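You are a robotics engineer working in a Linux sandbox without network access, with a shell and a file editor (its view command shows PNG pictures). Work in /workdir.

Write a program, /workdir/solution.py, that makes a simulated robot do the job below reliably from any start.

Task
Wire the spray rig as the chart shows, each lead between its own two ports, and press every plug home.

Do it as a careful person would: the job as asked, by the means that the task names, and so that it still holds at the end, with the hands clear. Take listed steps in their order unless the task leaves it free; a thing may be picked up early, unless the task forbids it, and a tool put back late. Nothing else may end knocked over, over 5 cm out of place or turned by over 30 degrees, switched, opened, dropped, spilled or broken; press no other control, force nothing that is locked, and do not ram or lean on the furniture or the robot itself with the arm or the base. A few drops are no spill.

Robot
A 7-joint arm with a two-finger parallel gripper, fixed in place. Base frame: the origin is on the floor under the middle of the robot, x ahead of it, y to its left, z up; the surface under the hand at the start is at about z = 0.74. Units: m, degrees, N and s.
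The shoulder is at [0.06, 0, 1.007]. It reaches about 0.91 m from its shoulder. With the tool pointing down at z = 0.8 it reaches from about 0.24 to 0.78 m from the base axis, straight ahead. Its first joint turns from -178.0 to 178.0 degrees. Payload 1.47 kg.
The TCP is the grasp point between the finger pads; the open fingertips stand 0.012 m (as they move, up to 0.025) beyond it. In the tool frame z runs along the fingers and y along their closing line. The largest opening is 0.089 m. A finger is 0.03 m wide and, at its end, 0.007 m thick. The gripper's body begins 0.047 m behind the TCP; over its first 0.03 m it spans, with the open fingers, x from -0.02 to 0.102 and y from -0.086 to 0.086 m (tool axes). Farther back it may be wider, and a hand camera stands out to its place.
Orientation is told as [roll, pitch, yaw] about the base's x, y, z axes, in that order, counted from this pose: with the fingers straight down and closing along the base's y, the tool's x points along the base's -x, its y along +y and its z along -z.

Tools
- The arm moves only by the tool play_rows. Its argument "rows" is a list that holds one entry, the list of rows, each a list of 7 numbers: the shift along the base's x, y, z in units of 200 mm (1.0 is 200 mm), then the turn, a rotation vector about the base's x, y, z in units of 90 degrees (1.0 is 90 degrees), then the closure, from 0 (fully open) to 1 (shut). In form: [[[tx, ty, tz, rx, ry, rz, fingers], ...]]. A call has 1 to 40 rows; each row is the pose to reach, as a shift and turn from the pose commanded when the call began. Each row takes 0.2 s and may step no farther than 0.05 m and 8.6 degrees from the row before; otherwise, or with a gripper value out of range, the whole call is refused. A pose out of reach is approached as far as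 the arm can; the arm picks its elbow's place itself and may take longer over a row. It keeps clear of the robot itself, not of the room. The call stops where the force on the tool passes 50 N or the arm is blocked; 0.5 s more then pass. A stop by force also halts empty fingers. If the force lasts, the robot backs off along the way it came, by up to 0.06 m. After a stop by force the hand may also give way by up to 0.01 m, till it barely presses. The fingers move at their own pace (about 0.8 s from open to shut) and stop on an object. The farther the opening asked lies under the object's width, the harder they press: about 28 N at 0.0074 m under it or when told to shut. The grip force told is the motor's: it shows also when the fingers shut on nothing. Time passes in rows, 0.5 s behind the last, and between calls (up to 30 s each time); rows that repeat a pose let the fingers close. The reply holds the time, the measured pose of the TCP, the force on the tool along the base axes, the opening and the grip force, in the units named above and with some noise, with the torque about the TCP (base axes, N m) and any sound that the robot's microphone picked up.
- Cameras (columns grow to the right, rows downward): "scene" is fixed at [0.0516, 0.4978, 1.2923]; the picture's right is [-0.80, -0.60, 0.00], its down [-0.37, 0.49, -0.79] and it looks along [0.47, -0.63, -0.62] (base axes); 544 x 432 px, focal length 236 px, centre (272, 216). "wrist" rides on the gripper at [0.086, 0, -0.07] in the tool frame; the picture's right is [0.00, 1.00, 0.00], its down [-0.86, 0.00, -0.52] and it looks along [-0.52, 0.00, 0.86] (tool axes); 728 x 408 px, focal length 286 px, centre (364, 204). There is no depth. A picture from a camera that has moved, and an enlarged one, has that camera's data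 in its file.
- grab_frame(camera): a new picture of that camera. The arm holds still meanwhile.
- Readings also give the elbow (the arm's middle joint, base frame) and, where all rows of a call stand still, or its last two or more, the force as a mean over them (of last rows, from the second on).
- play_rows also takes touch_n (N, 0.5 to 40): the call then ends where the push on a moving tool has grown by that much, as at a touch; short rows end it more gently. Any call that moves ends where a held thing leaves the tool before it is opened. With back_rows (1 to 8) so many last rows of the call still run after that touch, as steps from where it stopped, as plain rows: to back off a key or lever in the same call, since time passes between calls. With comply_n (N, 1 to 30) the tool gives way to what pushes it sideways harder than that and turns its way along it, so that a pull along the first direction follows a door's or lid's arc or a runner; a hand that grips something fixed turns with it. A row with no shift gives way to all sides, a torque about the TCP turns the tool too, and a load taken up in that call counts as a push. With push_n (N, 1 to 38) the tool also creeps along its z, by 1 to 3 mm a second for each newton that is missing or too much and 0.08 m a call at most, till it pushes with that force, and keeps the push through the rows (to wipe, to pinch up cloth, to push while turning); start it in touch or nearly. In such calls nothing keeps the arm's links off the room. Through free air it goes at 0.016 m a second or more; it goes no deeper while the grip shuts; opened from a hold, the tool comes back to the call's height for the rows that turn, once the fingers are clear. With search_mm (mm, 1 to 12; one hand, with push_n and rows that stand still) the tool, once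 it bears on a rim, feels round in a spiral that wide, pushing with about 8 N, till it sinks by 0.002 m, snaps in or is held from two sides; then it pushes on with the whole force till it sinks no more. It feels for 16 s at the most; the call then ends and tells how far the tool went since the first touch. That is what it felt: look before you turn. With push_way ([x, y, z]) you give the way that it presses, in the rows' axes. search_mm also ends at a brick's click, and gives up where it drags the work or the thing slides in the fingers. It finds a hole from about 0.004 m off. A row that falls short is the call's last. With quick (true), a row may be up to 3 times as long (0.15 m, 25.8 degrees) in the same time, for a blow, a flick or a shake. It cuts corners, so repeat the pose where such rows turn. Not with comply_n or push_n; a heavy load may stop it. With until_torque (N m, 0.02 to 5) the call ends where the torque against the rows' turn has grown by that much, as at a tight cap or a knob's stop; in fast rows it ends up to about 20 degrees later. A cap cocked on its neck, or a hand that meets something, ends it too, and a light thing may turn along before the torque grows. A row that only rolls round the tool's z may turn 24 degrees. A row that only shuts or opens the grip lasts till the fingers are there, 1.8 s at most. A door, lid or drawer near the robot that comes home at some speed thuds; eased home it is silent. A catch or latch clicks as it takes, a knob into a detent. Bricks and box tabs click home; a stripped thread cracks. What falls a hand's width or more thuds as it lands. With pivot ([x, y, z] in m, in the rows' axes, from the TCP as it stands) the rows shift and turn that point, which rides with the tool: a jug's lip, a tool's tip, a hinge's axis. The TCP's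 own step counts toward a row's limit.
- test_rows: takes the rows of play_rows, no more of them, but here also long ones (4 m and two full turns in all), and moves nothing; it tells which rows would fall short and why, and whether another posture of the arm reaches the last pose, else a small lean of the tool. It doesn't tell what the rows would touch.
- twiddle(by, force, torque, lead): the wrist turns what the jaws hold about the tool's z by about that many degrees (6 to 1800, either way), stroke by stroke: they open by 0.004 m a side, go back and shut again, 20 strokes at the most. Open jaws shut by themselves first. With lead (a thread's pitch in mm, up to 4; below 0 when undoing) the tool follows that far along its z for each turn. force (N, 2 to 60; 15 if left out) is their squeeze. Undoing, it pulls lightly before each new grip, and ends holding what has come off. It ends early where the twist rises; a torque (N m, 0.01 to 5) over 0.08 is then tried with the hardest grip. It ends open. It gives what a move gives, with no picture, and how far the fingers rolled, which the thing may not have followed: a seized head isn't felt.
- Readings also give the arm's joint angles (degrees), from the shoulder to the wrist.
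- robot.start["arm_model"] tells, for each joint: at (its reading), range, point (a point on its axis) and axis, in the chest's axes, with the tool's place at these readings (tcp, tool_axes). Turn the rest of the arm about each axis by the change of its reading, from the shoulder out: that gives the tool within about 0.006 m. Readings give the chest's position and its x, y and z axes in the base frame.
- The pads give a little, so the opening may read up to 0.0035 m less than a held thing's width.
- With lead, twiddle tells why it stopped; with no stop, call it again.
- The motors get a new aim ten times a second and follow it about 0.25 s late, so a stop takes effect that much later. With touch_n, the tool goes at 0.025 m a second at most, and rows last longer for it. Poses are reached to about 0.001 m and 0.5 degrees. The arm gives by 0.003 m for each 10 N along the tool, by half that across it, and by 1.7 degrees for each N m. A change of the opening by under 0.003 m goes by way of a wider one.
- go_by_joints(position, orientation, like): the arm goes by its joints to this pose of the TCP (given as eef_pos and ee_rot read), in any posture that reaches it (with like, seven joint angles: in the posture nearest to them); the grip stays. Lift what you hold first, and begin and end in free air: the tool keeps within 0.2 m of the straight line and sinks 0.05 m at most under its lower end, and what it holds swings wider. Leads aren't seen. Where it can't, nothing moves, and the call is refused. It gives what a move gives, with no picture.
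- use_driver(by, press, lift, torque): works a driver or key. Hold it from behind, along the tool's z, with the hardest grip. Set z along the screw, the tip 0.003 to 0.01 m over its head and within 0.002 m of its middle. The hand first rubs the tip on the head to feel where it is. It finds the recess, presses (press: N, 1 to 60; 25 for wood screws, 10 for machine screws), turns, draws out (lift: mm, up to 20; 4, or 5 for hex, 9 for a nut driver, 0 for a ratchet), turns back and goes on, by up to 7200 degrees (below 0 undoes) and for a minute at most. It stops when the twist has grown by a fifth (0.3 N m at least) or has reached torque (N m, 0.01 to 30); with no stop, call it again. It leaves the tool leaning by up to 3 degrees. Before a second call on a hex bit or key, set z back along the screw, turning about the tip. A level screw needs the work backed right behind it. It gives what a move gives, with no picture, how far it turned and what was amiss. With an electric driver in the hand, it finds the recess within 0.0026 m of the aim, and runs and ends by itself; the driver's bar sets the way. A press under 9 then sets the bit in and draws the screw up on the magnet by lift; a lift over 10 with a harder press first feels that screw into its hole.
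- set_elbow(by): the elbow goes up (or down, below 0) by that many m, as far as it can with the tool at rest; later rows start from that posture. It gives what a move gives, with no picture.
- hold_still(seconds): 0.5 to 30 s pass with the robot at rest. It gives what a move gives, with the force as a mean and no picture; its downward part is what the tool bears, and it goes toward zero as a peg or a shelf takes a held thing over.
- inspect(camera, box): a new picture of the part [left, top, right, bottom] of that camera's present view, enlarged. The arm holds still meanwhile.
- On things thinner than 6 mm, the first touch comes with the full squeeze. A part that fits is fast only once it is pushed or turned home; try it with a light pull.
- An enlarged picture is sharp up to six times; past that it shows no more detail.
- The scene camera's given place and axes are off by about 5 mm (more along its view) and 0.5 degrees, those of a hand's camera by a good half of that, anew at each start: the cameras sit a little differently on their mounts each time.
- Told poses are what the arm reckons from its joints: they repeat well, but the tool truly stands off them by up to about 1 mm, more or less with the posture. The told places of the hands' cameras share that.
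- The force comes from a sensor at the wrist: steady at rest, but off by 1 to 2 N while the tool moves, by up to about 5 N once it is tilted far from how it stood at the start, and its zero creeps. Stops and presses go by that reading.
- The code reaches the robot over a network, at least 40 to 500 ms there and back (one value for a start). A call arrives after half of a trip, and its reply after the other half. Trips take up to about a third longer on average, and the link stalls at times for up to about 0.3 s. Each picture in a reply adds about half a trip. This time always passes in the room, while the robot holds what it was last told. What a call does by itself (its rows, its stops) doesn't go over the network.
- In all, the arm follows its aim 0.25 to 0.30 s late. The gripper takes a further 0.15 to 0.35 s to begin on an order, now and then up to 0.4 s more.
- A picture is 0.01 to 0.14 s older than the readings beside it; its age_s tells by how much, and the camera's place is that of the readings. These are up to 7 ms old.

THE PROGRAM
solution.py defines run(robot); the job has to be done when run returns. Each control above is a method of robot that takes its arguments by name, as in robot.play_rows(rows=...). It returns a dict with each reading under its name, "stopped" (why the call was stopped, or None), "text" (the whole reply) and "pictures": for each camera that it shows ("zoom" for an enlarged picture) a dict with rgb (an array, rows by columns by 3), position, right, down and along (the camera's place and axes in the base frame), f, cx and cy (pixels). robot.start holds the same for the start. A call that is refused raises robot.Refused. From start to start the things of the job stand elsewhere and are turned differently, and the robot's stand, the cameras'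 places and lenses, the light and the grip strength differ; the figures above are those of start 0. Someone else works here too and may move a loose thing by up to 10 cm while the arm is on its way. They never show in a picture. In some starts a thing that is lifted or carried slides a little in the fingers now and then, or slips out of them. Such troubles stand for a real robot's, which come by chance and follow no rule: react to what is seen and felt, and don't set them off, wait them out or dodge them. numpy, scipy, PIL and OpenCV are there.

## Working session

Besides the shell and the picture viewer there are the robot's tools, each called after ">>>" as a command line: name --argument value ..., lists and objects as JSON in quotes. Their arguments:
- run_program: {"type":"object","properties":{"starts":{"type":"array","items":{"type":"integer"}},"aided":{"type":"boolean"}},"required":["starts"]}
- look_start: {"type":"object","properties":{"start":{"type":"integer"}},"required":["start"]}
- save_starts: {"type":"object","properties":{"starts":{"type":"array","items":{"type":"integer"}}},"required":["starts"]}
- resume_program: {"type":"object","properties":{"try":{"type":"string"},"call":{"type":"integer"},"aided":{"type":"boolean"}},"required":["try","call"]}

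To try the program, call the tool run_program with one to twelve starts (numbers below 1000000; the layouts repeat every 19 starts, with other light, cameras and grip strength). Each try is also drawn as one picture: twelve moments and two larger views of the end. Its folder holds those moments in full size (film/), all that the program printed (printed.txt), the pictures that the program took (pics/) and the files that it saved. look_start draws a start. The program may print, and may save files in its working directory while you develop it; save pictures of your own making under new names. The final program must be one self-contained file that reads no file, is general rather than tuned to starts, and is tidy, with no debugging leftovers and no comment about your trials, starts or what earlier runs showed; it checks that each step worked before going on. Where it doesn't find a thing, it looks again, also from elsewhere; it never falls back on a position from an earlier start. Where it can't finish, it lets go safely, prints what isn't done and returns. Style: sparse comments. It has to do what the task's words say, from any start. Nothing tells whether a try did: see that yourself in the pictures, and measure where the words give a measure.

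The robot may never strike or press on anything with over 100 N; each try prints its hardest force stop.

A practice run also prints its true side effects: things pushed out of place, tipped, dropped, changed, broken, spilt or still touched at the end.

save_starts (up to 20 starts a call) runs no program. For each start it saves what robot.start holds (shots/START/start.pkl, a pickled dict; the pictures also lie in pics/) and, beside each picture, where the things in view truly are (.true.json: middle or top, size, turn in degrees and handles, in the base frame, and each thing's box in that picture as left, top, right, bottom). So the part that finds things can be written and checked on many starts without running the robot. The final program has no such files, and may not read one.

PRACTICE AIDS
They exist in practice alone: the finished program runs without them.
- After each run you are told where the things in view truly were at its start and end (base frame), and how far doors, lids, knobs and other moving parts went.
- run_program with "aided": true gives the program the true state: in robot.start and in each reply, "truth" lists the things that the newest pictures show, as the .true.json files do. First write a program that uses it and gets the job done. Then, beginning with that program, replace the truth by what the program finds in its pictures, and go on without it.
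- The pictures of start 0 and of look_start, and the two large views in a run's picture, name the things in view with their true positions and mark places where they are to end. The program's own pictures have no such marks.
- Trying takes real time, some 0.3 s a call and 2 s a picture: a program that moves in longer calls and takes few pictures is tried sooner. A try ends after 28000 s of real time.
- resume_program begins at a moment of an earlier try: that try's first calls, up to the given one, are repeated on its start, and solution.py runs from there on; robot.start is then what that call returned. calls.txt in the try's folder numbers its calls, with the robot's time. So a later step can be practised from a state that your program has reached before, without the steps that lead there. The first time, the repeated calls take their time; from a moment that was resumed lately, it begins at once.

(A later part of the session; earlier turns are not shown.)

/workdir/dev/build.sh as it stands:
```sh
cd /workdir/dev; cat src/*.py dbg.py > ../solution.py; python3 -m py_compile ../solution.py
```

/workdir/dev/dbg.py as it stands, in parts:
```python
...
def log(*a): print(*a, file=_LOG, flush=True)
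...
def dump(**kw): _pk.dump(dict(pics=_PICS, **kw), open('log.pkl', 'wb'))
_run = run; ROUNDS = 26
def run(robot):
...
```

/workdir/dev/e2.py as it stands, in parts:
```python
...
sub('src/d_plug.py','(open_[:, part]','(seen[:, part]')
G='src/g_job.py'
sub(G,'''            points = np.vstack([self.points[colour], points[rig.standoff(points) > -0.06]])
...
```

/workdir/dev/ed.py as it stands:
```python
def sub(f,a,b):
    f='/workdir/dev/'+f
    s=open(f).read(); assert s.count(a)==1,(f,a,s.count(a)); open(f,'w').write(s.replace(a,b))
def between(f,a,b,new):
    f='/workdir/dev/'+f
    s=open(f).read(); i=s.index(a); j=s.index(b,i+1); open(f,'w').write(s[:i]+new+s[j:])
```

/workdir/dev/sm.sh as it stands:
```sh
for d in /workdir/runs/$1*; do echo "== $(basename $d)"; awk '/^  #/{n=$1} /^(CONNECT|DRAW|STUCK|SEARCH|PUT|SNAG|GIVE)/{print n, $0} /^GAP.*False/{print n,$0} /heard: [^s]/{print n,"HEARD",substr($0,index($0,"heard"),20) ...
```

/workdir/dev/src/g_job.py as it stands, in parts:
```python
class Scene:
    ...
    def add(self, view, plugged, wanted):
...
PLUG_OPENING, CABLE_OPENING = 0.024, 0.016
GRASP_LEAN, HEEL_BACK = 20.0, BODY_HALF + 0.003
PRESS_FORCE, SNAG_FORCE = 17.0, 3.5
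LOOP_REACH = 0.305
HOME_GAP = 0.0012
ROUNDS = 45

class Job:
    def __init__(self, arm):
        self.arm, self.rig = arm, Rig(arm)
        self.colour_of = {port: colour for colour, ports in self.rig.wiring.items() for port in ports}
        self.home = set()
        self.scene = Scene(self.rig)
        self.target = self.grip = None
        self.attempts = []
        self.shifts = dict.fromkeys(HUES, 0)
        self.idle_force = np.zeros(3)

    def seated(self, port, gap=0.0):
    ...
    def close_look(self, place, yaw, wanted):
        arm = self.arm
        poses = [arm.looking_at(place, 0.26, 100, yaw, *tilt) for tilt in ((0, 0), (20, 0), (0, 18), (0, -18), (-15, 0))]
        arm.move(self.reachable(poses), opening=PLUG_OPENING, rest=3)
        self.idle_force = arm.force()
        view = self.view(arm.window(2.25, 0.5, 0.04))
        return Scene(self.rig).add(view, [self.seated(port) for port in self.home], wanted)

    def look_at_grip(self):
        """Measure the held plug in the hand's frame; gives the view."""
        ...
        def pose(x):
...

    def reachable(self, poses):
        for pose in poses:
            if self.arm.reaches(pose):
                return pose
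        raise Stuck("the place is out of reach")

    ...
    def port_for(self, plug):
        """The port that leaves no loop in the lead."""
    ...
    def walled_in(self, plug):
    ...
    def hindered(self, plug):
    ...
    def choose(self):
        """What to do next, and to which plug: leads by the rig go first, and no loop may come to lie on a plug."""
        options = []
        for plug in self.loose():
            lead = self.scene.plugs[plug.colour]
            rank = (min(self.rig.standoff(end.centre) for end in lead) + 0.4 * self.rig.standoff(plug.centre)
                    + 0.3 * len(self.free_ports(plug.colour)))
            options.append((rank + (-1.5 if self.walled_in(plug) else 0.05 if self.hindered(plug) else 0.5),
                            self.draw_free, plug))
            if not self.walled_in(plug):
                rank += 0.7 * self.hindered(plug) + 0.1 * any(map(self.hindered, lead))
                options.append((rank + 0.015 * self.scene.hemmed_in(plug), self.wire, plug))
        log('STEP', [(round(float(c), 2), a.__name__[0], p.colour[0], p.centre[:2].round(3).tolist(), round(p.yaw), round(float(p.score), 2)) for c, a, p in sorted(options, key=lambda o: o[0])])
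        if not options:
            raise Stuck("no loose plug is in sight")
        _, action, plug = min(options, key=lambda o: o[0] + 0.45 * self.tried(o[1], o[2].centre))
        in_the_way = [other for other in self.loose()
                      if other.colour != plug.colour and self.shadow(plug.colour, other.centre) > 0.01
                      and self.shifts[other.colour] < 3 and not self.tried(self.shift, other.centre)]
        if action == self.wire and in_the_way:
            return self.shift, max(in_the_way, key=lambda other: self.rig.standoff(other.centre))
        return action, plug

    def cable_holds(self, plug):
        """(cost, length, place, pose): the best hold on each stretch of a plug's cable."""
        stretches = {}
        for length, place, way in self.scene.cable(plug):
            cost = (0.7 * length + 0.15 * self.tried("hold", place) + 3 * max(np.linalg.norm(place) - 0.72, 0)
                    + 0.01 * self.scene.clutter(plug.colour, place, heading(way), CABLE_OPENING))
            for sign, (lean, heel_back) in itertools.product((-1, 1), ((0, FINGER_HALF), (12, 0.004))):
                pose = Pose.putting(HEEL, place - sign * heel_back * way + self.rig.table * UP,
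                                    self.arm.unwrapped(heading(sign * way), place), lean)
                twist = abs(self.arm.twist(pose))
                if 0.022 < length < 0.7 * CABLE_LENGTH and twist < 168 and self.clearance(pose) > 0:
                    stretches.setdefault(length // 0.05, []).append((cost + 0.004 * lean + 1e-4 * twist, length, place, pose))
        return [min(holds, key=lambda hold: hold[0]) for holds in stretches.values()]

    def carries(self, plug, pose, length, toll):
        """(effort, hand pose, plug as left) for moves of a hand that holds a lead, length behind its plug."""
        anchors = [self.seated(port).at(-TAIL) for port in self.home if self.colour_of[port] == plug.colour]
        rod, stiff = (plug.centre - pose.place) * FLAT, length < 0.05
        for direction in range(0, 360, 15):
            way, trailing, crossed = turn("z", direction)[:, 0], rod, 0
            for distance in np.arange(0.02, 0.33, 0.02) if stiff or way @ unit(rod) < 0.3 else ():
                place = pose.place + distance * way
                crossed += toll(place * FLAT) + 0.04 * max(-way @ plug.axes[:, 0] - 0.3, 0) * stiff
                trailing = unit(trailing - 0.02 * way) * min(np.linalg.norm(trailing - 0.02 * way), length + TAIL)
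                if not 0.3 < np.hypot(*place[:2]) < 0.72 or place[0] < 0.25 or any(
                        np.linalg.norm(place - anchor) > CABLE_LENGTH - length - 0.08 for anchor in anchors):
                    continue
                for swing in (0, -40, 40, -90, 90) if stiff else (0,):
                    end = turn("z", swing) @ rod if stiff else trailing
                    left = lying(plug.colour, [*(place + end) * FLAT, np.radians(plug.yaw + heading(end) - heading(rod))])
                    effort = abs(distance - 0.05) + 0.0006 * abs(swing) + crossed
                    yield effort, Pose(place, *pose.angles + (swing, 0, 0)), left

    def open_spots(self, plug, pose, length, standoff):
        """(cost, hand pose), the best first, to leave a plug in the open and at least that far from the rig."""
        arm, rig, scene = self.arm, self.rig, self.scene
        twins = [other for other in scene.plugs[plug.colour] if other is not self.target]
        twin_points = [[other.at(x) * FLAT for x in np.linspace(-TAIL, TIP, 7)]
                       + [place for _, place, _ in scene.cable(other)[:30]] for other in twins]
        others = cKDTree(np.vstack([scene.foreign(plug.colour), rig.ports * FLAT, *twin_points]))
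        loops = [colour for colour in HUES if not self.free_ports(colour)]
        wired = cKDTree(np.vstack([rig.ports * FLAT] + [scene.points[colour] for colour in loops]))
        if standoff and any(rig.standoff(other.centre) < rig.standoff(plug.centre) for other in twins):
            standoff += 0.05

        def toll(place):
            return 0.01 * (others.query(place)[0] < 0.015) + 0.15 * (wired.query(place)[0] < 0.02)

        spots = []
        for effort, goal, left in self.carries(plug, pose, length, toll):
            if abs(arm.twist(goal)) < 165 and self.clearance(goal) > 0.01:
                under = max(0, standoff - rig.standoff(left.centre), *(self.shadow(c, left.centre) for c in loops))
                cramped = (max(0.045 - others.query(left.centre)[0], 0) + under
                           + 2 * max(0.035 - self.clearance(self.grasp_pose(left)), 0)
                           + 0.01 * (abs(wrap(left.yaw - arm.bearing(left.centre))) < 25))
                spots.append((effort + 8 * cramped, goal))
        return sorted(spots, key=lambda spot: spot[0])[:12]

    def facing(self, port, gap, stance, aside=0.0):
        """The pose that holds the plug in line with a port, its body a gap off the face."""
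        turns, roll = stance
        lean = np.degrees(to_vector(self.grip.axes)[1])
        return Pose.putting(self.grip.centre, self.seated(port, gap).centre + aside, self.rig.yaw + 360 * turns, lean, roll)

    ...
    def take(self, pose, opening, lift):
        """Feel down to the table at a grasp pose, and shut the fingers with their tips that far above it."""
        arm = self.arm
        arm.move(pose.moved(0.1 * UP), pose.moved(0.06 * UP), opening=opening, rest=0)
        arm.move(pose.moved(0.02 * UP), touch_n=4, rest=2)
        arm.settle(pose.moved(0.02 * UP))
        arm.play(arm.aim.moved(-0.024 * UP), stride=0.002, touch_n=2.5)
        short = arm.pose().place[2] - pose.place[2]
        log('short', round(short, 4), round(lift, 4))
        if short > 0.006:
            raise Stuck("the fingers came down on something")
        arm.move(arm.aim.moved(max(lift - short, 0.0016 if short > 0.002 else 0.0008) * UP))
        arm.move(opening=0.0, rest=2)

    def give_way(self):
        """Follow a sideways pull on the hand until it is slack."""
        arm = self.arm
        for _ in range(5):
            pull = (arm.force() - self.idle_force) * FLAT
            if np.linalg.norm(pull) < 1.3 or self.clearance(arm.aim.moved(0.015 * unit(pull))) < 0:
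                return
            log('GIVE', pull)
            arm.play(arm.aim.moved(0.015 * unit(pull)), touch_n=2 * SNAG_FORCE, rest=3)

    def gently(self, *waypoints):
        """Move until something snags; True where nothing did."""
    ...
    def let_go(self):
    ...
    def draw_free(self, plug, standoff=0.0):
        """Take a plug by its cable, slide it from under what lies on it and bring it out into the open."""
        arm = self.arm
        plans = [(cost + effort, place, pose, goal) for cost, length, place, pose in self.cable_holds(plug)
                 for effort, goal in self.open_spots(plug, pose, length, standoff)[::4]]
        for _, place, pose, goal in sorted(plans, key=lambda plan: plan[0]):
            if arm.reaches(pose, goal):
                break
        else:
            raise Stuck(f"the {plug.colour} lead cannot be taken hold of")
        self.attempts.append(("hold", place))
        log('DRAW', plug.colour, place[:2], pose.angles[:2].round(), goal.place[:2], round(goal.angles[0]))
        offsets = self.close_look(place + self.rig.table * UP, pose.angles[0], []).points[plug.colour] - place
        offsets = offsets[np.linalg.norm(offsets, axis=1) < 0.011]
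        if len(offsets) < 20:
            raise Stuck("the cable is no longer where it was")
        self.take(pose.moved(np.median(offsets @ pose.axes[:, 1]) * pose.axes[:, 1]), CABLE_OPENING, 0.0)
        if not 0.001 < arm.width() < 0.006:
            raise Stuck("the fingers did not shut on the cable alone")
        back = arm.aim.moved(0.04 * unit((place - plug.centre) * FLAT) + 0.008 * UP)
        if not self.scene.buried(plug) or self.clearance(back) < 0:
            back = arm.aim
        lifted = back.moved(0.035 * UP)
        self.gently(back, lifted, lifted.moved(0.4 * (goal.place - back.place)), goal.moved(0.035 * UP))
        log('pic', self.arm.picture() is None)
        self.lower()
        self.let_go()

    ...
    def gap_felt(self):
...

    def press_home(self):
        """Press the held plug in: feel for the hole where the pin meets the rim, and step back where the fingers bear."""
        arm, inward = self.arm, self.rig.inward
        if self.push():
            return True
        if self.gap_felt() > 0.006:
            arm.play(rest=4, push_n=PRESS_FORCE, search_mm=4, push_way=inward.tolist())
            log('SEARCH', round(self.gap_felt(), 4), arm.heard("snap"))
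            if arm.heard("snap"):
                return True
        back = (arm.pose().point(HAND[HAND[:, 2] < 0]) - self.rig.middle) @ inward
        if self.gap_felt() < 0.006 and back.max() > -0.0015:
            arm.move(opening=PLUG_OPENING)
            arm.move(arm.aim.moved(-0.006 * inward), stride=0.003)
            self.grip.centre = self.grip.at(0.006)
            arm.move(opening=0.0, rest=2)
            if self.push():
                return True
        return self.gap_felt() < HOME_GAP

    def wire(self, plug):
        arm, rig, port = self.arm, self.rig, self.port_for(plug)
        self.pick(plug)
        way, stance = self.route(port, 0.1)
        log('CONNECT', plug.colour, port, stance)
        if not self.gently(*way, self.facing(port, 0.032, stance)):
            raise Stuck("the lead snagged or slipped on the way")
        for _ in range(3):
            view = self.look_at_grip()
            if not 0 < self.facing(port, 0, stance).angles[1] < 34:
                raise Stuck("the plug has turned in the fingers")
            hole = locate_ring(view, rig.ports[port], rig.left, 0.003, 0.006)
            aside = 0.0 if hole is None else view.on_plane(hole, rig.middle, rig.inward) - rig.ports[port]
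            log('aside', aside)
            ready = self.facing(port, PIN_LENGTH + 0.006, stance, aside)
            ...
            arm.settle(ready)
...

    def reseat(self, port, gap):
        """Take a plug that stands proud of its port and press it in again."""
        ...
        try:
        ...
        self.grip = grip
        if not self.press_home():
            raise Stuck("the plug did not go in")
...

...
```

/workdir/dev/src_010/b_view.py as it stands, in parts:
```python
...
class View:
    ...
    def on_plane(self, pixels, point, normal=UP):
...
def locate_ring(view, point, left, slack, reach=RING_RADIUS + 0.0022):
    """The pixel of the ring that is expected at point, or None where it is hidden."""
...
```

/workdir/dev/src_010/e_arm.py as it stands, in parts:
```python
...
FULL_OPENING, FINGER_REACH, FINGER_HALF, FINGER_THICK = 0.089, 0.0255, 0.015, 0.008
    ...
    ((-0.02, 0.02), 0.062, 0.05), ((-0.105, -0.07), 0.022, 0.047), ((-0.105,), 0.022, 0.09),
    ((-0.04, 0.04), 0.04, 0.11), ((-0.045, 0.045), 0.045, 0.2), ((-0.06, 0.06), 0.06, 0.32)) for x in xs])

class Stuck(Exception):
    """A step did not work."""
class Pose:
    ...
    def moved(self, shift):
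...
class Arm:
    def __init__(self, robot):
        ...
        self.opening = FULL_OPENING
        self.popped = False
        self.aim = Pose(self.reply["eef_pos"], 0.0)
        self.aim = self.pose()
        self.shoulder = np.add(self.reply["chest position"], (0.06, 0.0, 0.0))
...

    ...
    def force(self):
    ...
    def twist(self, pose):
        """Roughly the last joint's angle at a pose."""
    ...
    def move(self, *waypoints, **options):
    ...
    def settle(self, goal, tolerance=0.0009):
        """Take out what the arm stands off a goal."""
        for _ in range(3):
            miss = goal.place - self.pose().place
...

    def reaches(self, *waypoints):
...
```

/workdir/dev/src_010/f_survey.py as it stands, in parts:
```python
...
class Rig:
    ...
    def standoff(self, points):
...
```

View /workdir/dev/a.png

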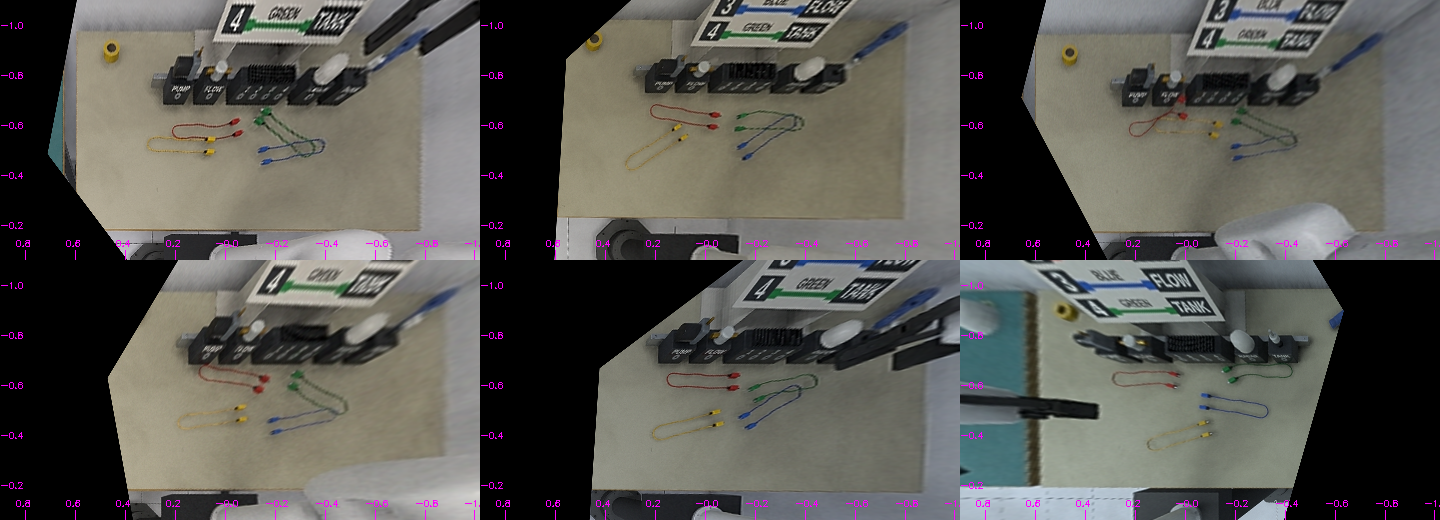

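```bash
cd /workdir/dev; cat > e4.py <<'EOF'
from ed import *
G='src/g_job.py'; A='src/e_arm.py'
sub(A,'''    ((-0.04, 0.04), 0.04, 0.11), ((-0.045, 0.045), 0.045, 0.2), ((-0.06, 0.06), 0.06, 0.32)) for x in xs])''',
'''    ((-0.04, 0.04), 0.02, 0.11), ((-0.02, 0.02), 0.045, 0.11), ((-0.045, 0.045), 0.045, 0.2),
    ((-0.06, 0.06), 0.06, 0.32)) for x in xs])''')
sub(A,'''        self.popped = False
''','''        self.popped = False
        self.idle_force = np.zeros(3)
''')
sub(A,'''        """Take out what the arm stands off a goal."""
''','''        """At rest in free air: note the force sensor's zero, and take out what the arm stands off a goal."""
        self.idle_force = self.force()
''')
sub(G,'''        self.idle_force = np.zeros(3)
''','')
sub(G,'''        self.idle_force = arm.force()
''','')
sub(G,'(arm.force() - self.idle_force)','(arm.force() - arm.idle_force)')
sub(G,'np.linalg.norm(pull) < 1.3','np.linalg.norm(pull) < 1.7')
sub(G,'self.target = self.grip = None','self.target = self.grip = self.last_drawn = None')
sub(G,'''            options.append((rank + (-1.5 if self.walled_in(plug) else 0.05 if self.hindered(plug) else 0.5),
                            self.draw_free, plug))
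''','''            need = -1.5 if self.walled_in(plug) else 0.05 if self.hindered(plug) else 0.5
            options.append((rank + need + 0.03 * (self.port_for(plug) == self.last_drawn), self.draw_free, plug))
''')
sub(G,'''        arm = self.arm
        plans = [''','''        arm, self.last_drawn = self.arm, self.port_for(plug)
        plans = [''')
sub(G,'((0, FINGER_HALF), (12, 0.004))','((0, FINGER_HALF), (12, 0.004), (20, 0.002))')
sub(G,'''                if not 0.3 < np.hypot(*place[:2]) < 0.72 or place[0] < 0.25 or any(
                        np.linalg.norm(place - anchor) > CABLE_LENGTH - length - 0.08 for anchor in anchors):
''','''                taut = any(np.linalg.norm(place - anchor) > CABLE_LENGTH - length - 0.08 for anchor in anchors)
                if taut or not self.workable(place):
''')
sub(G,'''    def reachable(self''','''    def workable(self, place):
        """Whether a place lies in front of the rig and at a handy distance from the robot."""
        rig = self.rig
        return (0.3 < np.hypot(*place[:2]) < 0.72 and rig.standoff(place) < 0.41
                and abs((place - rig.middle) @ rig.left) < 0.53)

    def reachable(self''')
sub(G,'''                           + 2 * max(0.035 - self''','''                           + 0.5 * max(np.linalg.norm(left.centre) - 0.69, 0)
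                           + 2 * max(0.035 - self''')
sub(G,'''        lifted = back.moved(0.035 * UP)
        self.gently(back, lifted, lifted.moved(0.4 * (goal.place - back.place)), goal.moved(0.035 * UP))
''','''        lifted = back.moved(0.045 * UP)
        self.gently(back, lifted, lifted.moved(0.4 * (goal.place - back.place)), goal.moved(0.04 * UP))
''')
sub(G,'''    def press_home(self):
        """Press the held plug in: feel for the hole where the pin meets the rim, and step back where the fingers bear."""''','''    def press_home(self, search):
        """Press the held plug in; may search for the hole, and grips further back where the fingers meet the rig."""''')
sub(G,'if self.gap_felt() > 0.006:','if search and self.gap_felt() > 0.006:')
between(G,'''        for _ in range(3):
            view = self.look_at_grip()''','''    def reseat(''','''        nudge = SAG * UP
        for attempt in range(4):
            view = self.look_at_grip()
            if not 0 < self.facing(port, 0, stance).angles[1] < 34:
                raise Stuck("the plug has turned in the fingers")
            hole = locate_ring(view, rig.ports[port], rig.left, 0.003, 0.006)
            aside = 0.0 if hole is None else view.on_plane(hole, rig.middle, rig.inward) - rig.ports[port]
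            log('aside', aside, nudge)
            ready = self.facing(port, PIN_LENGTH + 0.006, stance).moved(aside + nudge)
            arm.move(ready, touch_n=SNAG_FORCE, rest=2)
            arm.settle(ready)
            if self.press_home(search=attempt > 0):
                self.home.add(port)
                self.let_go()
                return
            led = arm.pose().place - ready.place
            nudge = SAG * UP + np.clip(led - (led @ rig.inward) * rig.inward, -0.001, 0.001)
            arm.move(ready, self.facing(port, 0.032, stance), stride=0.005, rest=3)
        raise Stuck("the plug did not go in")

''')
sub(G,'if not self.press_home():','if not self.press_home(search=False):')
sub(G,'def facing(self, port, gap, stance, aside=0.0):','def facing(self, port, gap, stance):')
sub(G,'self.seated(port, gap).centre + aside,','self.seated(port, gap).centre,')
sub('dbg.py','_run = run; ROUNDS = 26','_run = run')
EOF
python3 e4.py; python3 t10.py | head -4; sh build.sh
```

```text
010_start15 20 draw_free red [ 0.659 -0.137  0.747] -124 | DRAW red [0.636 0.114] [35. 12.] [0.332 0.035] 35
    2.6 0.1
010_start7 20 draw_free red [0.702 0.025 0.748] -116 | DRAW red [0.589 0.146] [136.   0.] [0.357 0.209] 136
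    2.8 0.3
```

>>> run_program --starts '[1003,1004,1005,1006,1007,1008,1009,1010]'

```text
start 1003: the program crashed; ended at 189 s after 88 calls; force stops 0; side effects: wr green lead b is still touched; picture: runs/014_start1003/film.png
truly, at the start (base frame, m): red lead middle [0.657, 0.009, 0.743]; red plug middle [0.624, -0.11, 0.747], turned 7.0 degrees; red plug middle [0.66, -0.139, 0.747], turned 120.0 degrees; blue lead middle [0.557, -0.329, 0.743]; blue plug middle [0.481, -0.208, 0.747], turned -148.0 degrees; blue plug middle [0.526, -0.189, 0.747], turned -150.0 degrees; yellow lead middle [0.53, 0.05, 0.743]; yellow plug middle [0.509, -0.091, 0.747], turned -25.0 degrees; yellow plug middle [0.557, -0.09, 0.747], turned 20.0 degrees; green lead middle [0.646, -0.447, 0.743]; green plug middle [0.609, -0.32, 0.747], turned -86.0 degrees; green plug middle [0.654, -0.302, 0.747], turned -59.0 degrees
truly, at the end (base frame, m): red lead middle [0.428, -0.015, 0.744]; red plug middle [0.523, -0.06, 0.748], turned -35.0 degrees; red plug middle [0.58, -0.078, 0.747], turned 2.0 degrees; blue lead middle [0.551, -0.331, 0.743]; blue plug middle [0.481, -0.208, 0.747], turned -90.0 degrees; blue plug middle [0.526, -0.189, 0.747], turned 132.0 degrees; yellow lead middle [0.513, 0.051, 0.743]; yellow plug middle [0.486, -0.09, 0.747], turned 46.0 degrees; yellow plug middle [0.503, -0.086, 0.748], turned 90.0 degrees; green lead middle [0.467, -0.509, 0.748]; green plug middle [0.446, -0.373, 0.747], turned -118.0 degrees; green plug middle [0.634, -0.46, 0.772], turned 162.0 degrees; torch middle [0.87, -0.7, 0.762], turned -55.0 degrees; wiring chart middle [0.87, -0.111, 0.918], turned -90.0 degrees
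Traceback (most recent call last):
  File "solution.py", line 1295, in run
    try: _run(Spy(robot))
         ~~~~^^^^^^^^^^^^
  File "solution.py", line 1260, in run
    if job.finish():
       ~~~~~~~~~~^^
  File "solution.py", line 1245, in finish
    action(self.target)
    ~~~~~~^^^^^^^^^^^^^
  File "solution.py", line 1178, in wire
    nudge = SAG * UP
            ^^^
NameError: name 'SAG' is not defined

start 1004: the program crashed; ended at 127 s after 53 calls; force stops 0; side effects: wr green lead b is still touched; picture: runs/014_start1004/film.png
truly, at the start (base frame, m): red lead middle [0.637, 0.055, 0.743]; red plug middle [0.59, -0.08, 0.747], turned -27.0 degrees; red plug middle [0.637, -0.088, 0.747], turned -38.0 degrees; blue lead middle [0.48, -0.269, 0.743]; blue plug middle [0.427, -0.147, 0.747], turned 163.0 degrees; blue plug middle [0.469, -0.123, 0.747], turned 113.0 degrees; yellow lead middle [0.468, 0.126, 0.743]; yellow plug middle [0.447, -0.016, 0.747], turned -25.0 degrees; yellow plug middle [0.495, -0.015, 0.747], turned 20.0 degrees; green lead middle [0.542, -0.346, 0.743]; green plug middle [0.517, -0.206, 0.747], turned -50.0 degrees; green plug middle [0.565, -0.205, 0.747], turned -21.0 degrees
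truly, at the end (base frame, m): red lead middle [0.473, 0.034, 0.748]; red plug middle [0.567, -0.05, 0.748], turned -42.0 degrees; blue lead middle [0.48, -0.269, 0.743]; blue plug middle [0.427, -0.147, 0.747], turned 163.0 degrees; blue plug middle [0.469, -0.123, 0.747], turned 109.0 degrees; yellow lead middle [0.468, 0.126, 0.743]; yellow plug middle [0.447, -0.016, 0.747], turned -25.0 degrees; yellow plug middle [0.495, -0.015, 0.747], turned 101.0 degrees; green lead middle [0.488, -0.482, 0.747]; green plug middle [0.522, -0.331, 0.747], turned 147.0 degrees; green plug middle [0.633, -0.46, 0.771], turned 72.0 degrees; torch middle [0.87, -0.7, 0.762], turned -55.0 degrees; wiring chart middle [0.88, -0.194, 0.918], turned -91.0 degrees
Traceback (most recent call last):
  File "solution.py", line 1295, in run
    try: _run(Spy(robot))
         ~~~~^^^^^^^^^^^^
  File "solution.py", line 1260, in run
    if job.finish():
       ~~~~~~~~~~^^
  File "solution.py", line 1245, in finish
    action(self.target)
    ~~~~~~^^^^^^^^^^^^^
  File "solution.py", line 1178, in wire
    nudge = SAG * UP
            ^^^
NameError: name 'SAG' is not defined

start 1005: the program crashed; ended at 291 s after 118 calls; force stops 0; side effects: wr blue lead b is still touched; picture: runs/014_start1005/film.png
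truly, at the start (base frame, m): red lead middle [0.581, 0.094, 0.743]; red plug middle [0.629, -0.041, 0.747], turned 12.0 degrees; red plug middle [0.671, -0.018, 0.747], turned 1.0 degrees; blue lead middle [0.499, -0.246, 0.743]; blue plug middle [0.578, -0.13, 0.747], turned 64.0 degrees; blue plug middle [0.615, -0.16, 0.747], turned 50.0 degrees; yellow lead middle [0.487, 0.054, 0.743]; yellow plug middle [0.462, -0.087, 0.747], turned -27.0 degrees; yellow plug middle [0.51, -0.087, 0.747], turned 19.0 degrees; green lead middle [0.547, -0.405, 0.743]; green plug middle [0.526, -0.264, 0.747], turned -166.0 degrees; green plug middle [0.574, -0.265, 0.747], turned -23.0 degrees
truly, at the end (base frame, m): red lead middle [0.412, 0.024, 0.746]; red plug middle [0.366, -0.19, 0.75], turned -81.0 degrees; blue lead middle [0.501, -0.232, 0.748]; blue plug middle [0.578, -0.13, 0.747], turned -144.0 degrees; blue plug middle [0.634, -0.173, 0.772], turned -138.0 degrees; yellow lead middle [0.385, -0.016, 0.743]; yellow plug middle [0.306, -0.15, 0.747], turned 27.0 degrees; yellow plug middle [0.355, -0.135, 0.747], turned -28.0 degrees; green lead middle [0.547, -0.405, 0.743]; green plug middle [0.526, -0.264, 0.747], turned -11.0 degrees; green plug middle [0.574, -0.265, 0.747], turned -23.0 degrees; wiring chart middle [0.878, -0.121, 0.918], turned -92.0 degrees
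Traceback (most recent call last):
  File "solution.py", line 1295, in run
    try: _run(Spy(robot))
         ~~~~^^^^^^^^^^^^
  File "solution.py", line 1260, in run
    if job.finish():
       ~~~~~~~~~~^^
  File "solution.py", line 1245, in finish
    action(self.target)
    ~~~~~~^^^^^^^^^^^^^
  File "solution.py", line 1178, in wire
    nudge = SAG * UP
            ^^^
NameError: name 'SAG' is not defined

start 1006: the program crashed; ended at 170 s after 83 calls; force stops 0; side effects: wr green lead b is still touched; picture: runs/014_start1006/film.png
truly, at the start (base frame, m): red lead middle [0.621, 0.181, 0.743]; red plug middle [0.588, 0.048, 0.747], turned 54.0 degrees; red plug middle [0.634, 0.035, 0.747], turned 76.0 degrees; blue lead middle [0.505, -0.224, 0.743]; blue plug middle [0.504, -0.081, 0.747], turned -179.0 degrees; blue plug middle [0.551, -0.089, 0.747], turned 178.0 degrees; yellow lead middle [0.381, 0.05, 0.743]; yellow plug middle [0.396, -0.091, 0.747], turned -10.0 degrees; yellow plug middle [0.442, -0.078, 0.747], turned 35.0 degrees; green lead middle [0.653, -0.32, 0.743]; green plug middle [0.612, -0.195, 0.747], turned 141.0 degrees; green plug middle [0.654, -0.173, 0.747], turned 92.0 degrees
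truly, at the end (base frame, m): red lead middle [0.43, 0.347, 0.743]; red plug middle [0.477, 0.242, 0.747], turned -46.0 degrees; blue lead middle [0.505, -0.224, 0.743]; blue plug middle [0.504, -0.081, 0.747], turned -179.0 degrees; blue plug middle [0.551, -0.089, 0.747], turned 178.0 degrees; yellow lead middle [0.381, 0.05, 0.743]; yellow plug middle [0.396, -0.091, 0.747], turned -10.0 degrees; yellow plug middle [0.442, -0.078, 0.747], turned 35.0 degrees; green lead middle [0.485, -0.42, 0.747]; green plug middle [0.548, -0.3, 0.747], turned 54.0 degrees; green plug middle [0.634, -0.409, 0.771], turned 162.0 degrees; torch middle [0.87, -0.65, 0.762], turned -55.0 degrees; wiring chart middle [0.866, -0.033, 0.918], turned -89.0 degrees
Traceback (most recent call last):
  File "solution.py", line 1295, in run
    try: _run(Spy(robot))
         ~~~~^^^^^^^^^^^^
  File "solution.py", line 1260, in run
    if job.finish():
       ~~~~~~~~~~^^
  File "solution.py", line 1245, in finish
    action(self.target)
    ~~~~~~^^^^^^^^^^^^^
  File "solution.py", line 1178, in wire
    nudge = SAG * UP
            ^^^
NameError: name 'SAG' is not defined

start 1007: the program crashed; ended at 117 s after 52 calls; force stops 0; side effects: wr green lead a is still touched; picture: runs/014_start1007/film.png
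truly, at the start (base frame, m): red lead middle [0.573, 0.102, 0.743]; red plug middle [0.562, -0.044, 0.747], turned 95.0 degrees; red plug middle [0.608, -0.031, 0.747], turned 105.0 degrees; blue lead middle [0.503, -0.29, 0.744]; blue plug middle [0.45, -0.159, 0.747], turned -69.0 degrees; blue plug middle [0.499, -0.145, 0.747], turned -81.0 degrees; yellow lead middle [0.52, 0.206, 0.743]; yellow plug middle [0.489, 0.067, 0.747], turned -29.0 degrees; yellow plug middle [0.536, 0.064, 0.747], turned 16.0 degrees; green lead middle [0.552, -0.258, 0.744]; green plug middle [0.611, -0.128, 0.747], turned -16.0 degrees; green plug middle [0.649, -0.156, 0.747], turned -21.0 degrees
truly, at the end (base frame, m): red lead middle [0.573, 0.102, 0.743]; red plug middle [0.562, -0.044, 0.747], turned 95.0 degrees; red plug middle [0.608, -0.031, 0.747], turned 105.0 degrees; blue lead middle [0.502, -0.289, 0.744]; blue plug middle [0.451, -0.157, 0.747], turned -34.0 degrees; blue plug middle [0.501, -0.146, 0.747], turned 13.0 degrees; yellow lead middle [0.52, 0.206, 0.743]; yellow plug middle [0.489, 0.067, 0.747], turned -29.0 degrees; yellow plug middle [0.536, 0.064, 0.747], turned 16.0 degrees; green lead middle [0.53, -0.304, 0.747]; green plug middle [0.635, -0.41, 0.771], turned -124.0 degrees; green plug middle [0.566, -0.119, 0.747], turned 13.0 degrees; torch middle [0.87, -0.65, 0.762], turned -55.0 degrees; wiring chart middle [0.879, -0.083, 0.918], turned -91.0 degrees
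Traceback (most recent call last):
  File "solution.py", line 1295, in run
    try: _run(Spy(robot))
         ~~~~^^^^^^^^^^^^
  File "solution.py", line 1260, in run
    if job.finish():
       ~~~~~~~~~~^^
  File "solution.py", line 1245, in finish
    action(self.target)
    ~~~~~~^^^^^^^^^^^^^
  File "solution.py", line 1178, in wire
    nudge = SAG * UP
            ^^^
NameError: name 'SAG' is not defined

start 1008: the program crashed; ended at 226 s after 98 calls; force stops 0; side effects: wr red lead b is still touched; picture: runs/014_start1008/film.png
truly, at the start (base frame, m): red lead middle [0.54, 0.214, 0.744]; red plug middle [0.576, 0.079, 0.747], turned 59.0 degrees; red plug middle [0.622, 0.093, 0.747], turned 92.0 degrees; blue lead middle [0.408, -0.232, 0.743]; blue plug middle [0.432, -0.091, 0.747], turned 171.0 degrees; blue plug middle [0.478, -0.107, 0.747], turned 168.0 degrees; yellow lead middle [0.456, 0.253, 0.744]; yellow plug middle [0.435, 0.107, 0.747], turned 164.0 degrees; yellow plug middle [0.483, 0.118, 0.747], turned -138.0 degrees; green lead middle [0.617, -0.256, 0.743]; green plug middle [0.619, -0.114, 0.747], turned -54.0 degrees; green plug middle [0.666, -0.122, 0.747], turned -32.0 degrees
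truly, at the end (base frame, m): red lead middle [0.493, 0.257, 0.747]; red plug middle [0.561, 0.102, 0.747], turned 62.0 degrees; red plug middle [0.635, 0.259, 0.772], turned 92.0 degrees; blue lead middle [0.408, -0.232, 0.743]; blue plug middle [0.432, -0.091, 0.747], turned 171.0 degrees; yellow lead middle [0.4, 0.254, 0.743]; yellow plug middle [0.32, 0.139, 0.747], turned 160.0 degrees; yellow plug middle [0.361, 0.114, 0.747], turned 167.0 degrees; green lead middle [0.459, -0.454, 0.743]; insulating tape middle [0.88, 0.51, 0.749], turned -90.0 degrees; wiring chart middle [0.868, -0.069, 0.918], turned -89.0 degrees
Traceback (most recent call last):
  File "solution.py", line 1295, in run
    try: _run(Spy(robot))
         ~~~~^^^^^^^^^^^^
  File "solution.py", line 1260, in run
    if job.finish():
       ~~~~~~~~~~^^
  File "solution.py", line 1245, in finish
    action(self.target)
    ~~~~~~^^^^^^^^^^^^^
  File "solution.py", line 1178, in wire
    nudge = SAG * UP
            ^^^
NameError: name 'SAG' is not defined

start 1009: the program crashed; ended at 183 s after 77 calls; force stops 0; side effects: wr red lead b is still touched; picture: runs/014_start1009/film.png
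truly, at the start (base frame, m): red lead middle [0.643, 0.118, 0.743]; red plug middle [0.594, -0.016, 0.747], turned -28.0 degrees; red plug middle [0.641, -0.025, 0.747], turned -39.0 degrees; blue lead middle [0.576, -0.262, 0.744]; blue plug middle [0.476, -0.156, 0.747], turned 59.0 degrees; blue plug middle [0.519, -0.134, 0.747], turned 51.0 degrees; yellow lead middle [0.493, 0.232, 0.743]; yellow plug middle [0.55, 0.101, 0.747], turned 7.0 degrees; yellow plug middle [0.59, 0.127, 0.747], turned 52.0 degrees; green lead middle [0.618, -0.266, 0.745]; green plug middle [0.587, -0.123, 0.747], turned -80.0 degrees; green plug middle [0.638, -0.132, 0.747], turned -59.0 degrees
truly, at the end (base frame, m): red lead middle [0.644, 0.182, 0.748]; red plug middle [0.599, 0.012, 0.747], turned 135.0 degrees; red plug middle [0.684, 0.209, 0.772], turned 98.0 degrees; blue lead middle [0.576, -0.262, 0.744]; blue plug middle [0.519, -0.134, 0.747], turned 51.0 degrees; yellow lead middle [0.407, 0.183, 0.743]; yellow plug middle [0.377, 0.052, 0.747], turned -117.0 degrees; yellow plug middle [0.426, 0.034, 0.747], turned 172.0 degrees; green lead middle [0.618, -0.266, 0.745]; green plug middle [0.638, -0.132, 0.747], turned -59.0 degrees; insulating tape middle [0.93, 0.46, 0.749], turned -90.0 degrees; wiring chart middle [0.924, -0.065, 0.918], turned -91.0 degrees
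Traceback (most recent call last):
  File "solution.py", line 1295, in run
    try: _run(Spy(robot))
         ~~~~^^^^^^^^^^^^
  File "solution.py", line 1260, in run
    if job.finish():
       ~~~~~~~~~~^^
  File "solution.py", line 1245, in finish
    action(self.target)
    ~~~~~~^^^^^^^^^^^^^
  File "solution.py", line 1178, in wire
    nudge = SAG * UP
            ^^^
NameError: name 'SAG' is not defined

start 1010: the program crashed; ended at 240 s after 123 calls; force stops 0; side effects: wr red lead a is still touched; picture: runs/014_start1010/film.png
truly, at the start (base frame, m): red lead middle [0.561, 0.066, 0.743]; red plug middle [0.58, -0.076, 0.747], turned 0.0 degrees; red plug middle [0.626, -0.062, 0.747], turned -11.0 degrees; blue lead middle [0.469, -0.378, 0.743]; blue plug middle [0.446, -0.237, 0.747], turned -170.0 degrees; blue plug middle [0.494, -0.237, 0.747], turned -173.0 degrees; yellow lead middle [0.451, 0.096, 0.743]; yellow plug middle [0.437, -0.046, 0.747], turned -22.0 degrees; yellow plug middle [0.485, -0.042, 0.747], turned 23.0 degrees; green lead middle [0.636, -0.454, 0.743]; green plug middle [0.614, -0.313, 0.747], turned -45.0 degrees; green plug middle [0.662, -0.314, 0.747], turned -22.0 degrees
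truly, at the end (base frame, m): red lead middle [0.499, 0.146, 0.748]; red plug middle [0.634, 0.11, 0.771], turned -169.0 degrees; red plug middle [0.507, 0.003, 0.747], turned -102.0 degrees; blue lead middle [0.469, -0.378, 0.743]; blue plug middle [0.446, -0.237, 0.747], turned 175.0 degrees; blue plug middle [0.494, -0.237, 0.747], turned 164.0 degrees; yellow lead middle [0.366, 0.077, 0.743]; yellow plug middle [0.319, -0.047, 0.747], turned -109.0 degrees; yellow plug middle [0.371, -0.074, 0.747], turned -180.0 degrees; green lead middle [0.404, -0.617, 0.743]; green plug middle [0.401, -0.493, 0.747], turned -82.0 degrees; green plug middle [0.544, -0.51, 0.747], turned 38.0 degrees; insulating tape middle [0.88, 0.36, 0.749], turned -90.0 degrees
Traceback (most recent call last):
  File "solution.py", line 1295, in run
    try: _run(Spy(robot))
         ~~~~^^^^^^^^^^^^
  File "solution.py", line 1260, in run
    if job.finish():
       ~~~~~~~~~~^^
  File "solution.py", line 1245, in finish
    action(self.target)
    ~~~~~~^^^^^^^^^^^^^
  File "solution.py", line 1178, in wire
    nudge = SAG * UP
            ^^^
NameError: name 'SAG' is not defined
```

```bash
cd /workdir/dev; python3 - <<'EOF'
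from ed import *
sub('src/g_job.py','HOME_GAP = 0.0012\n','HOME_GAP, SAG = 0.0012, 0.0007\n')
EOF
cat > lint.py <<'EOF'
import symtable,builtins,sys,ast,re
s=open('/workdir/solution.py').read(); t=symtable.symtable(s,'s','exec')
G={x.get_name() for x in t.get_symbols() if x.is_assigned() or x.is_imported() or x.is_namespace()}|set(dir(builtins)); used=set()
def walk(t):
    for x in t.get_symbols():
        if x.is_global() and x.is_referenced():
            used.add(x.get_name())
            if x.get_name() not in G: print('UNDEFINED',x.get_name(),'in',t.get_name())
    for c in t.get_children(): walk(c)
walk(t); print('unused globals',sorted(G-set(dir(builtins))-used-{'run'}))
T=ast.parse(s); defs={n.name for n in ast.walk(T) if isinstance(n,ast.FunctionDef)}|{n.attr for n in ast.walk(T) if isinstance(n,ast.Attribute) and isinstance(n.ctx,ast.Store)}
for n in ast.walk(T):
    if isinstance(n,ast.Attribute):
        b=n.value.id if isinstance(n.value,ast.Name) else getattr(n.value,'attr',None)
        if b in('self','arm','rig','scene','job','plug','pose','aim','view') and n.attr not in defs: print('NO ATTR',b,n.attr,n.lineno)
print('once',[d for d in defs if len(re.findall(r'\b'+d+r'\b',s))==1])
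EOF
echo 'python3 lint.py' >> build.sh; sh build.sh; sh sm.sh 014
```

```text
unused globals ['_time']
once ['__getattr__']
== 014_start1003
#21 DRAW red [0.6399 0.1141] [26. 12.] [0.3356 0.0337] 26;#47 DRAW green [ 0.6081 -0.4666] [81.  0.] [ 0.3309 -0.6266] 81;#51 STUCK out of reach;#57 DRAW green [ 0.6128 -0.4447] [76.  0.] [ 0.4003 -0.5016] 76;#87 green 7 (0, 0);
== 014_start1004
#21 DRAW red [0.636  0.1585] [37. 12.] [0.3892 0.0944] 37;#52 green 7 (0, 0);
== 014_start1005
#21 DRAW red [0.617  0.0818] [107.   0.] [0.537  0.2204] 107;#52 PUT yellow [ 0.4627 -0.0749] 270 [ 0.3227 -0.0749] 270;#74 PUT yellow [ 0.5094 -0.0753] 275 [ 0.3694 -0.0753] 275;#96 PUT red [0.5878 0.0448] 303 [ 0.3615 -0.1815] 303;#117 blue 4 (0, 0);
== 014_start1006
#26 STUCK the green lead cannot be taken hold of;#31 DRAW green [ 0.6435 -0.423 ] [-17.  12.] [ 0.4747 -0.4712] -17;#52 DRAW red [0.6309 0.2895] [341.   0.] [0.3884 0.4295] 341;#82 green 7 (0, 0);
== 014_start1007
#21 DRAW green [ 0.621  -0.1982] [52.  0.] [ 0.569  -0.1682] 92;#51 green 7 (0, 0);
== 014_start1008
#21 DRAW green [ 0.6205 -0.3492] [44.  0.] [ 0.4367 -0.533 ] 44;#52 PUT yellow [0.4366 0.119 ] 270 [0.3207 0.1501] 270;#76 PUT yellow [0.4837 0.1304] 272 [0.3637 0.1304] 272;#97 red 0 (1, 0);
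== 014_start1009
#32 PUT yellow [0.5437 0.1113] 303 [0.3698 0.0647] 303;#54 PUT yellow [0.5822 0.1363] 311 [0.4263 0.0463] 271;#76 red 0 (1, 0);
== 014_start1010
#26 DRAW green [ 0.6136 -0.4625] [96.  0.] [ 0.3364 -0.6225] 96;#46 DRAW red [ 0.614  -0.0143] [112.   0.] [ 0.556  -0.0299] 72;#79 PUT yellow [ 0.4382 -0.034 ] 274 [ 0.3182 -0.034 ] 274;#101 PUT yellow [ 0.486  -0.0306] 274 [ 0.3701 -0.0617] 274;#122 red 0 (1, 0);
```

```bash
cd /workdir/dev; python3 - <<'EOF'
from ed import *
G='src/g_job.py'
sub(G,'arm.move(pose.moved(0.1 * UP), pose.moved(0.06 * UP), opening=opening, rest=0)','arm.move(pose.moved(HOVER * UP), opening=opening, rest=0)')
sub(G,'if arm.reaches(pose, goal):','if arm.reaches(pose.moved(HOVER * UP), pose, goal.moved(HOVER * UP)):')
sub(G,'GRASP_LEAN, HEEL_BACK = 20.0, BODY_HALF + 0.003','GRASP_LEAN, HEEL_BACK, HOVER = 20.0, BODY_HALF + 0.003, 0.075')
sub(G,'abs(arm.twist(goal)) < 165','abs(arm.twist(goal)) < 160')
EOF
sh build.sh
cat > ok.py <<'EOF'
import sys,glob,os
for d in sorted(glob.glob('/workdir/runs/'+sys.argv[1]+'*')): print(d,os.listdir(d)); break
EOF
python3 ok.py 014
```

```text
unused globals ['_time']
once ['__getattr__']
/workdir/runs/014_start1003 ['log.txt', 'film', 'calls.txt', 'solution.py', 'printed.txt', 'pics', 'log.pkl', 'film.png']
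```

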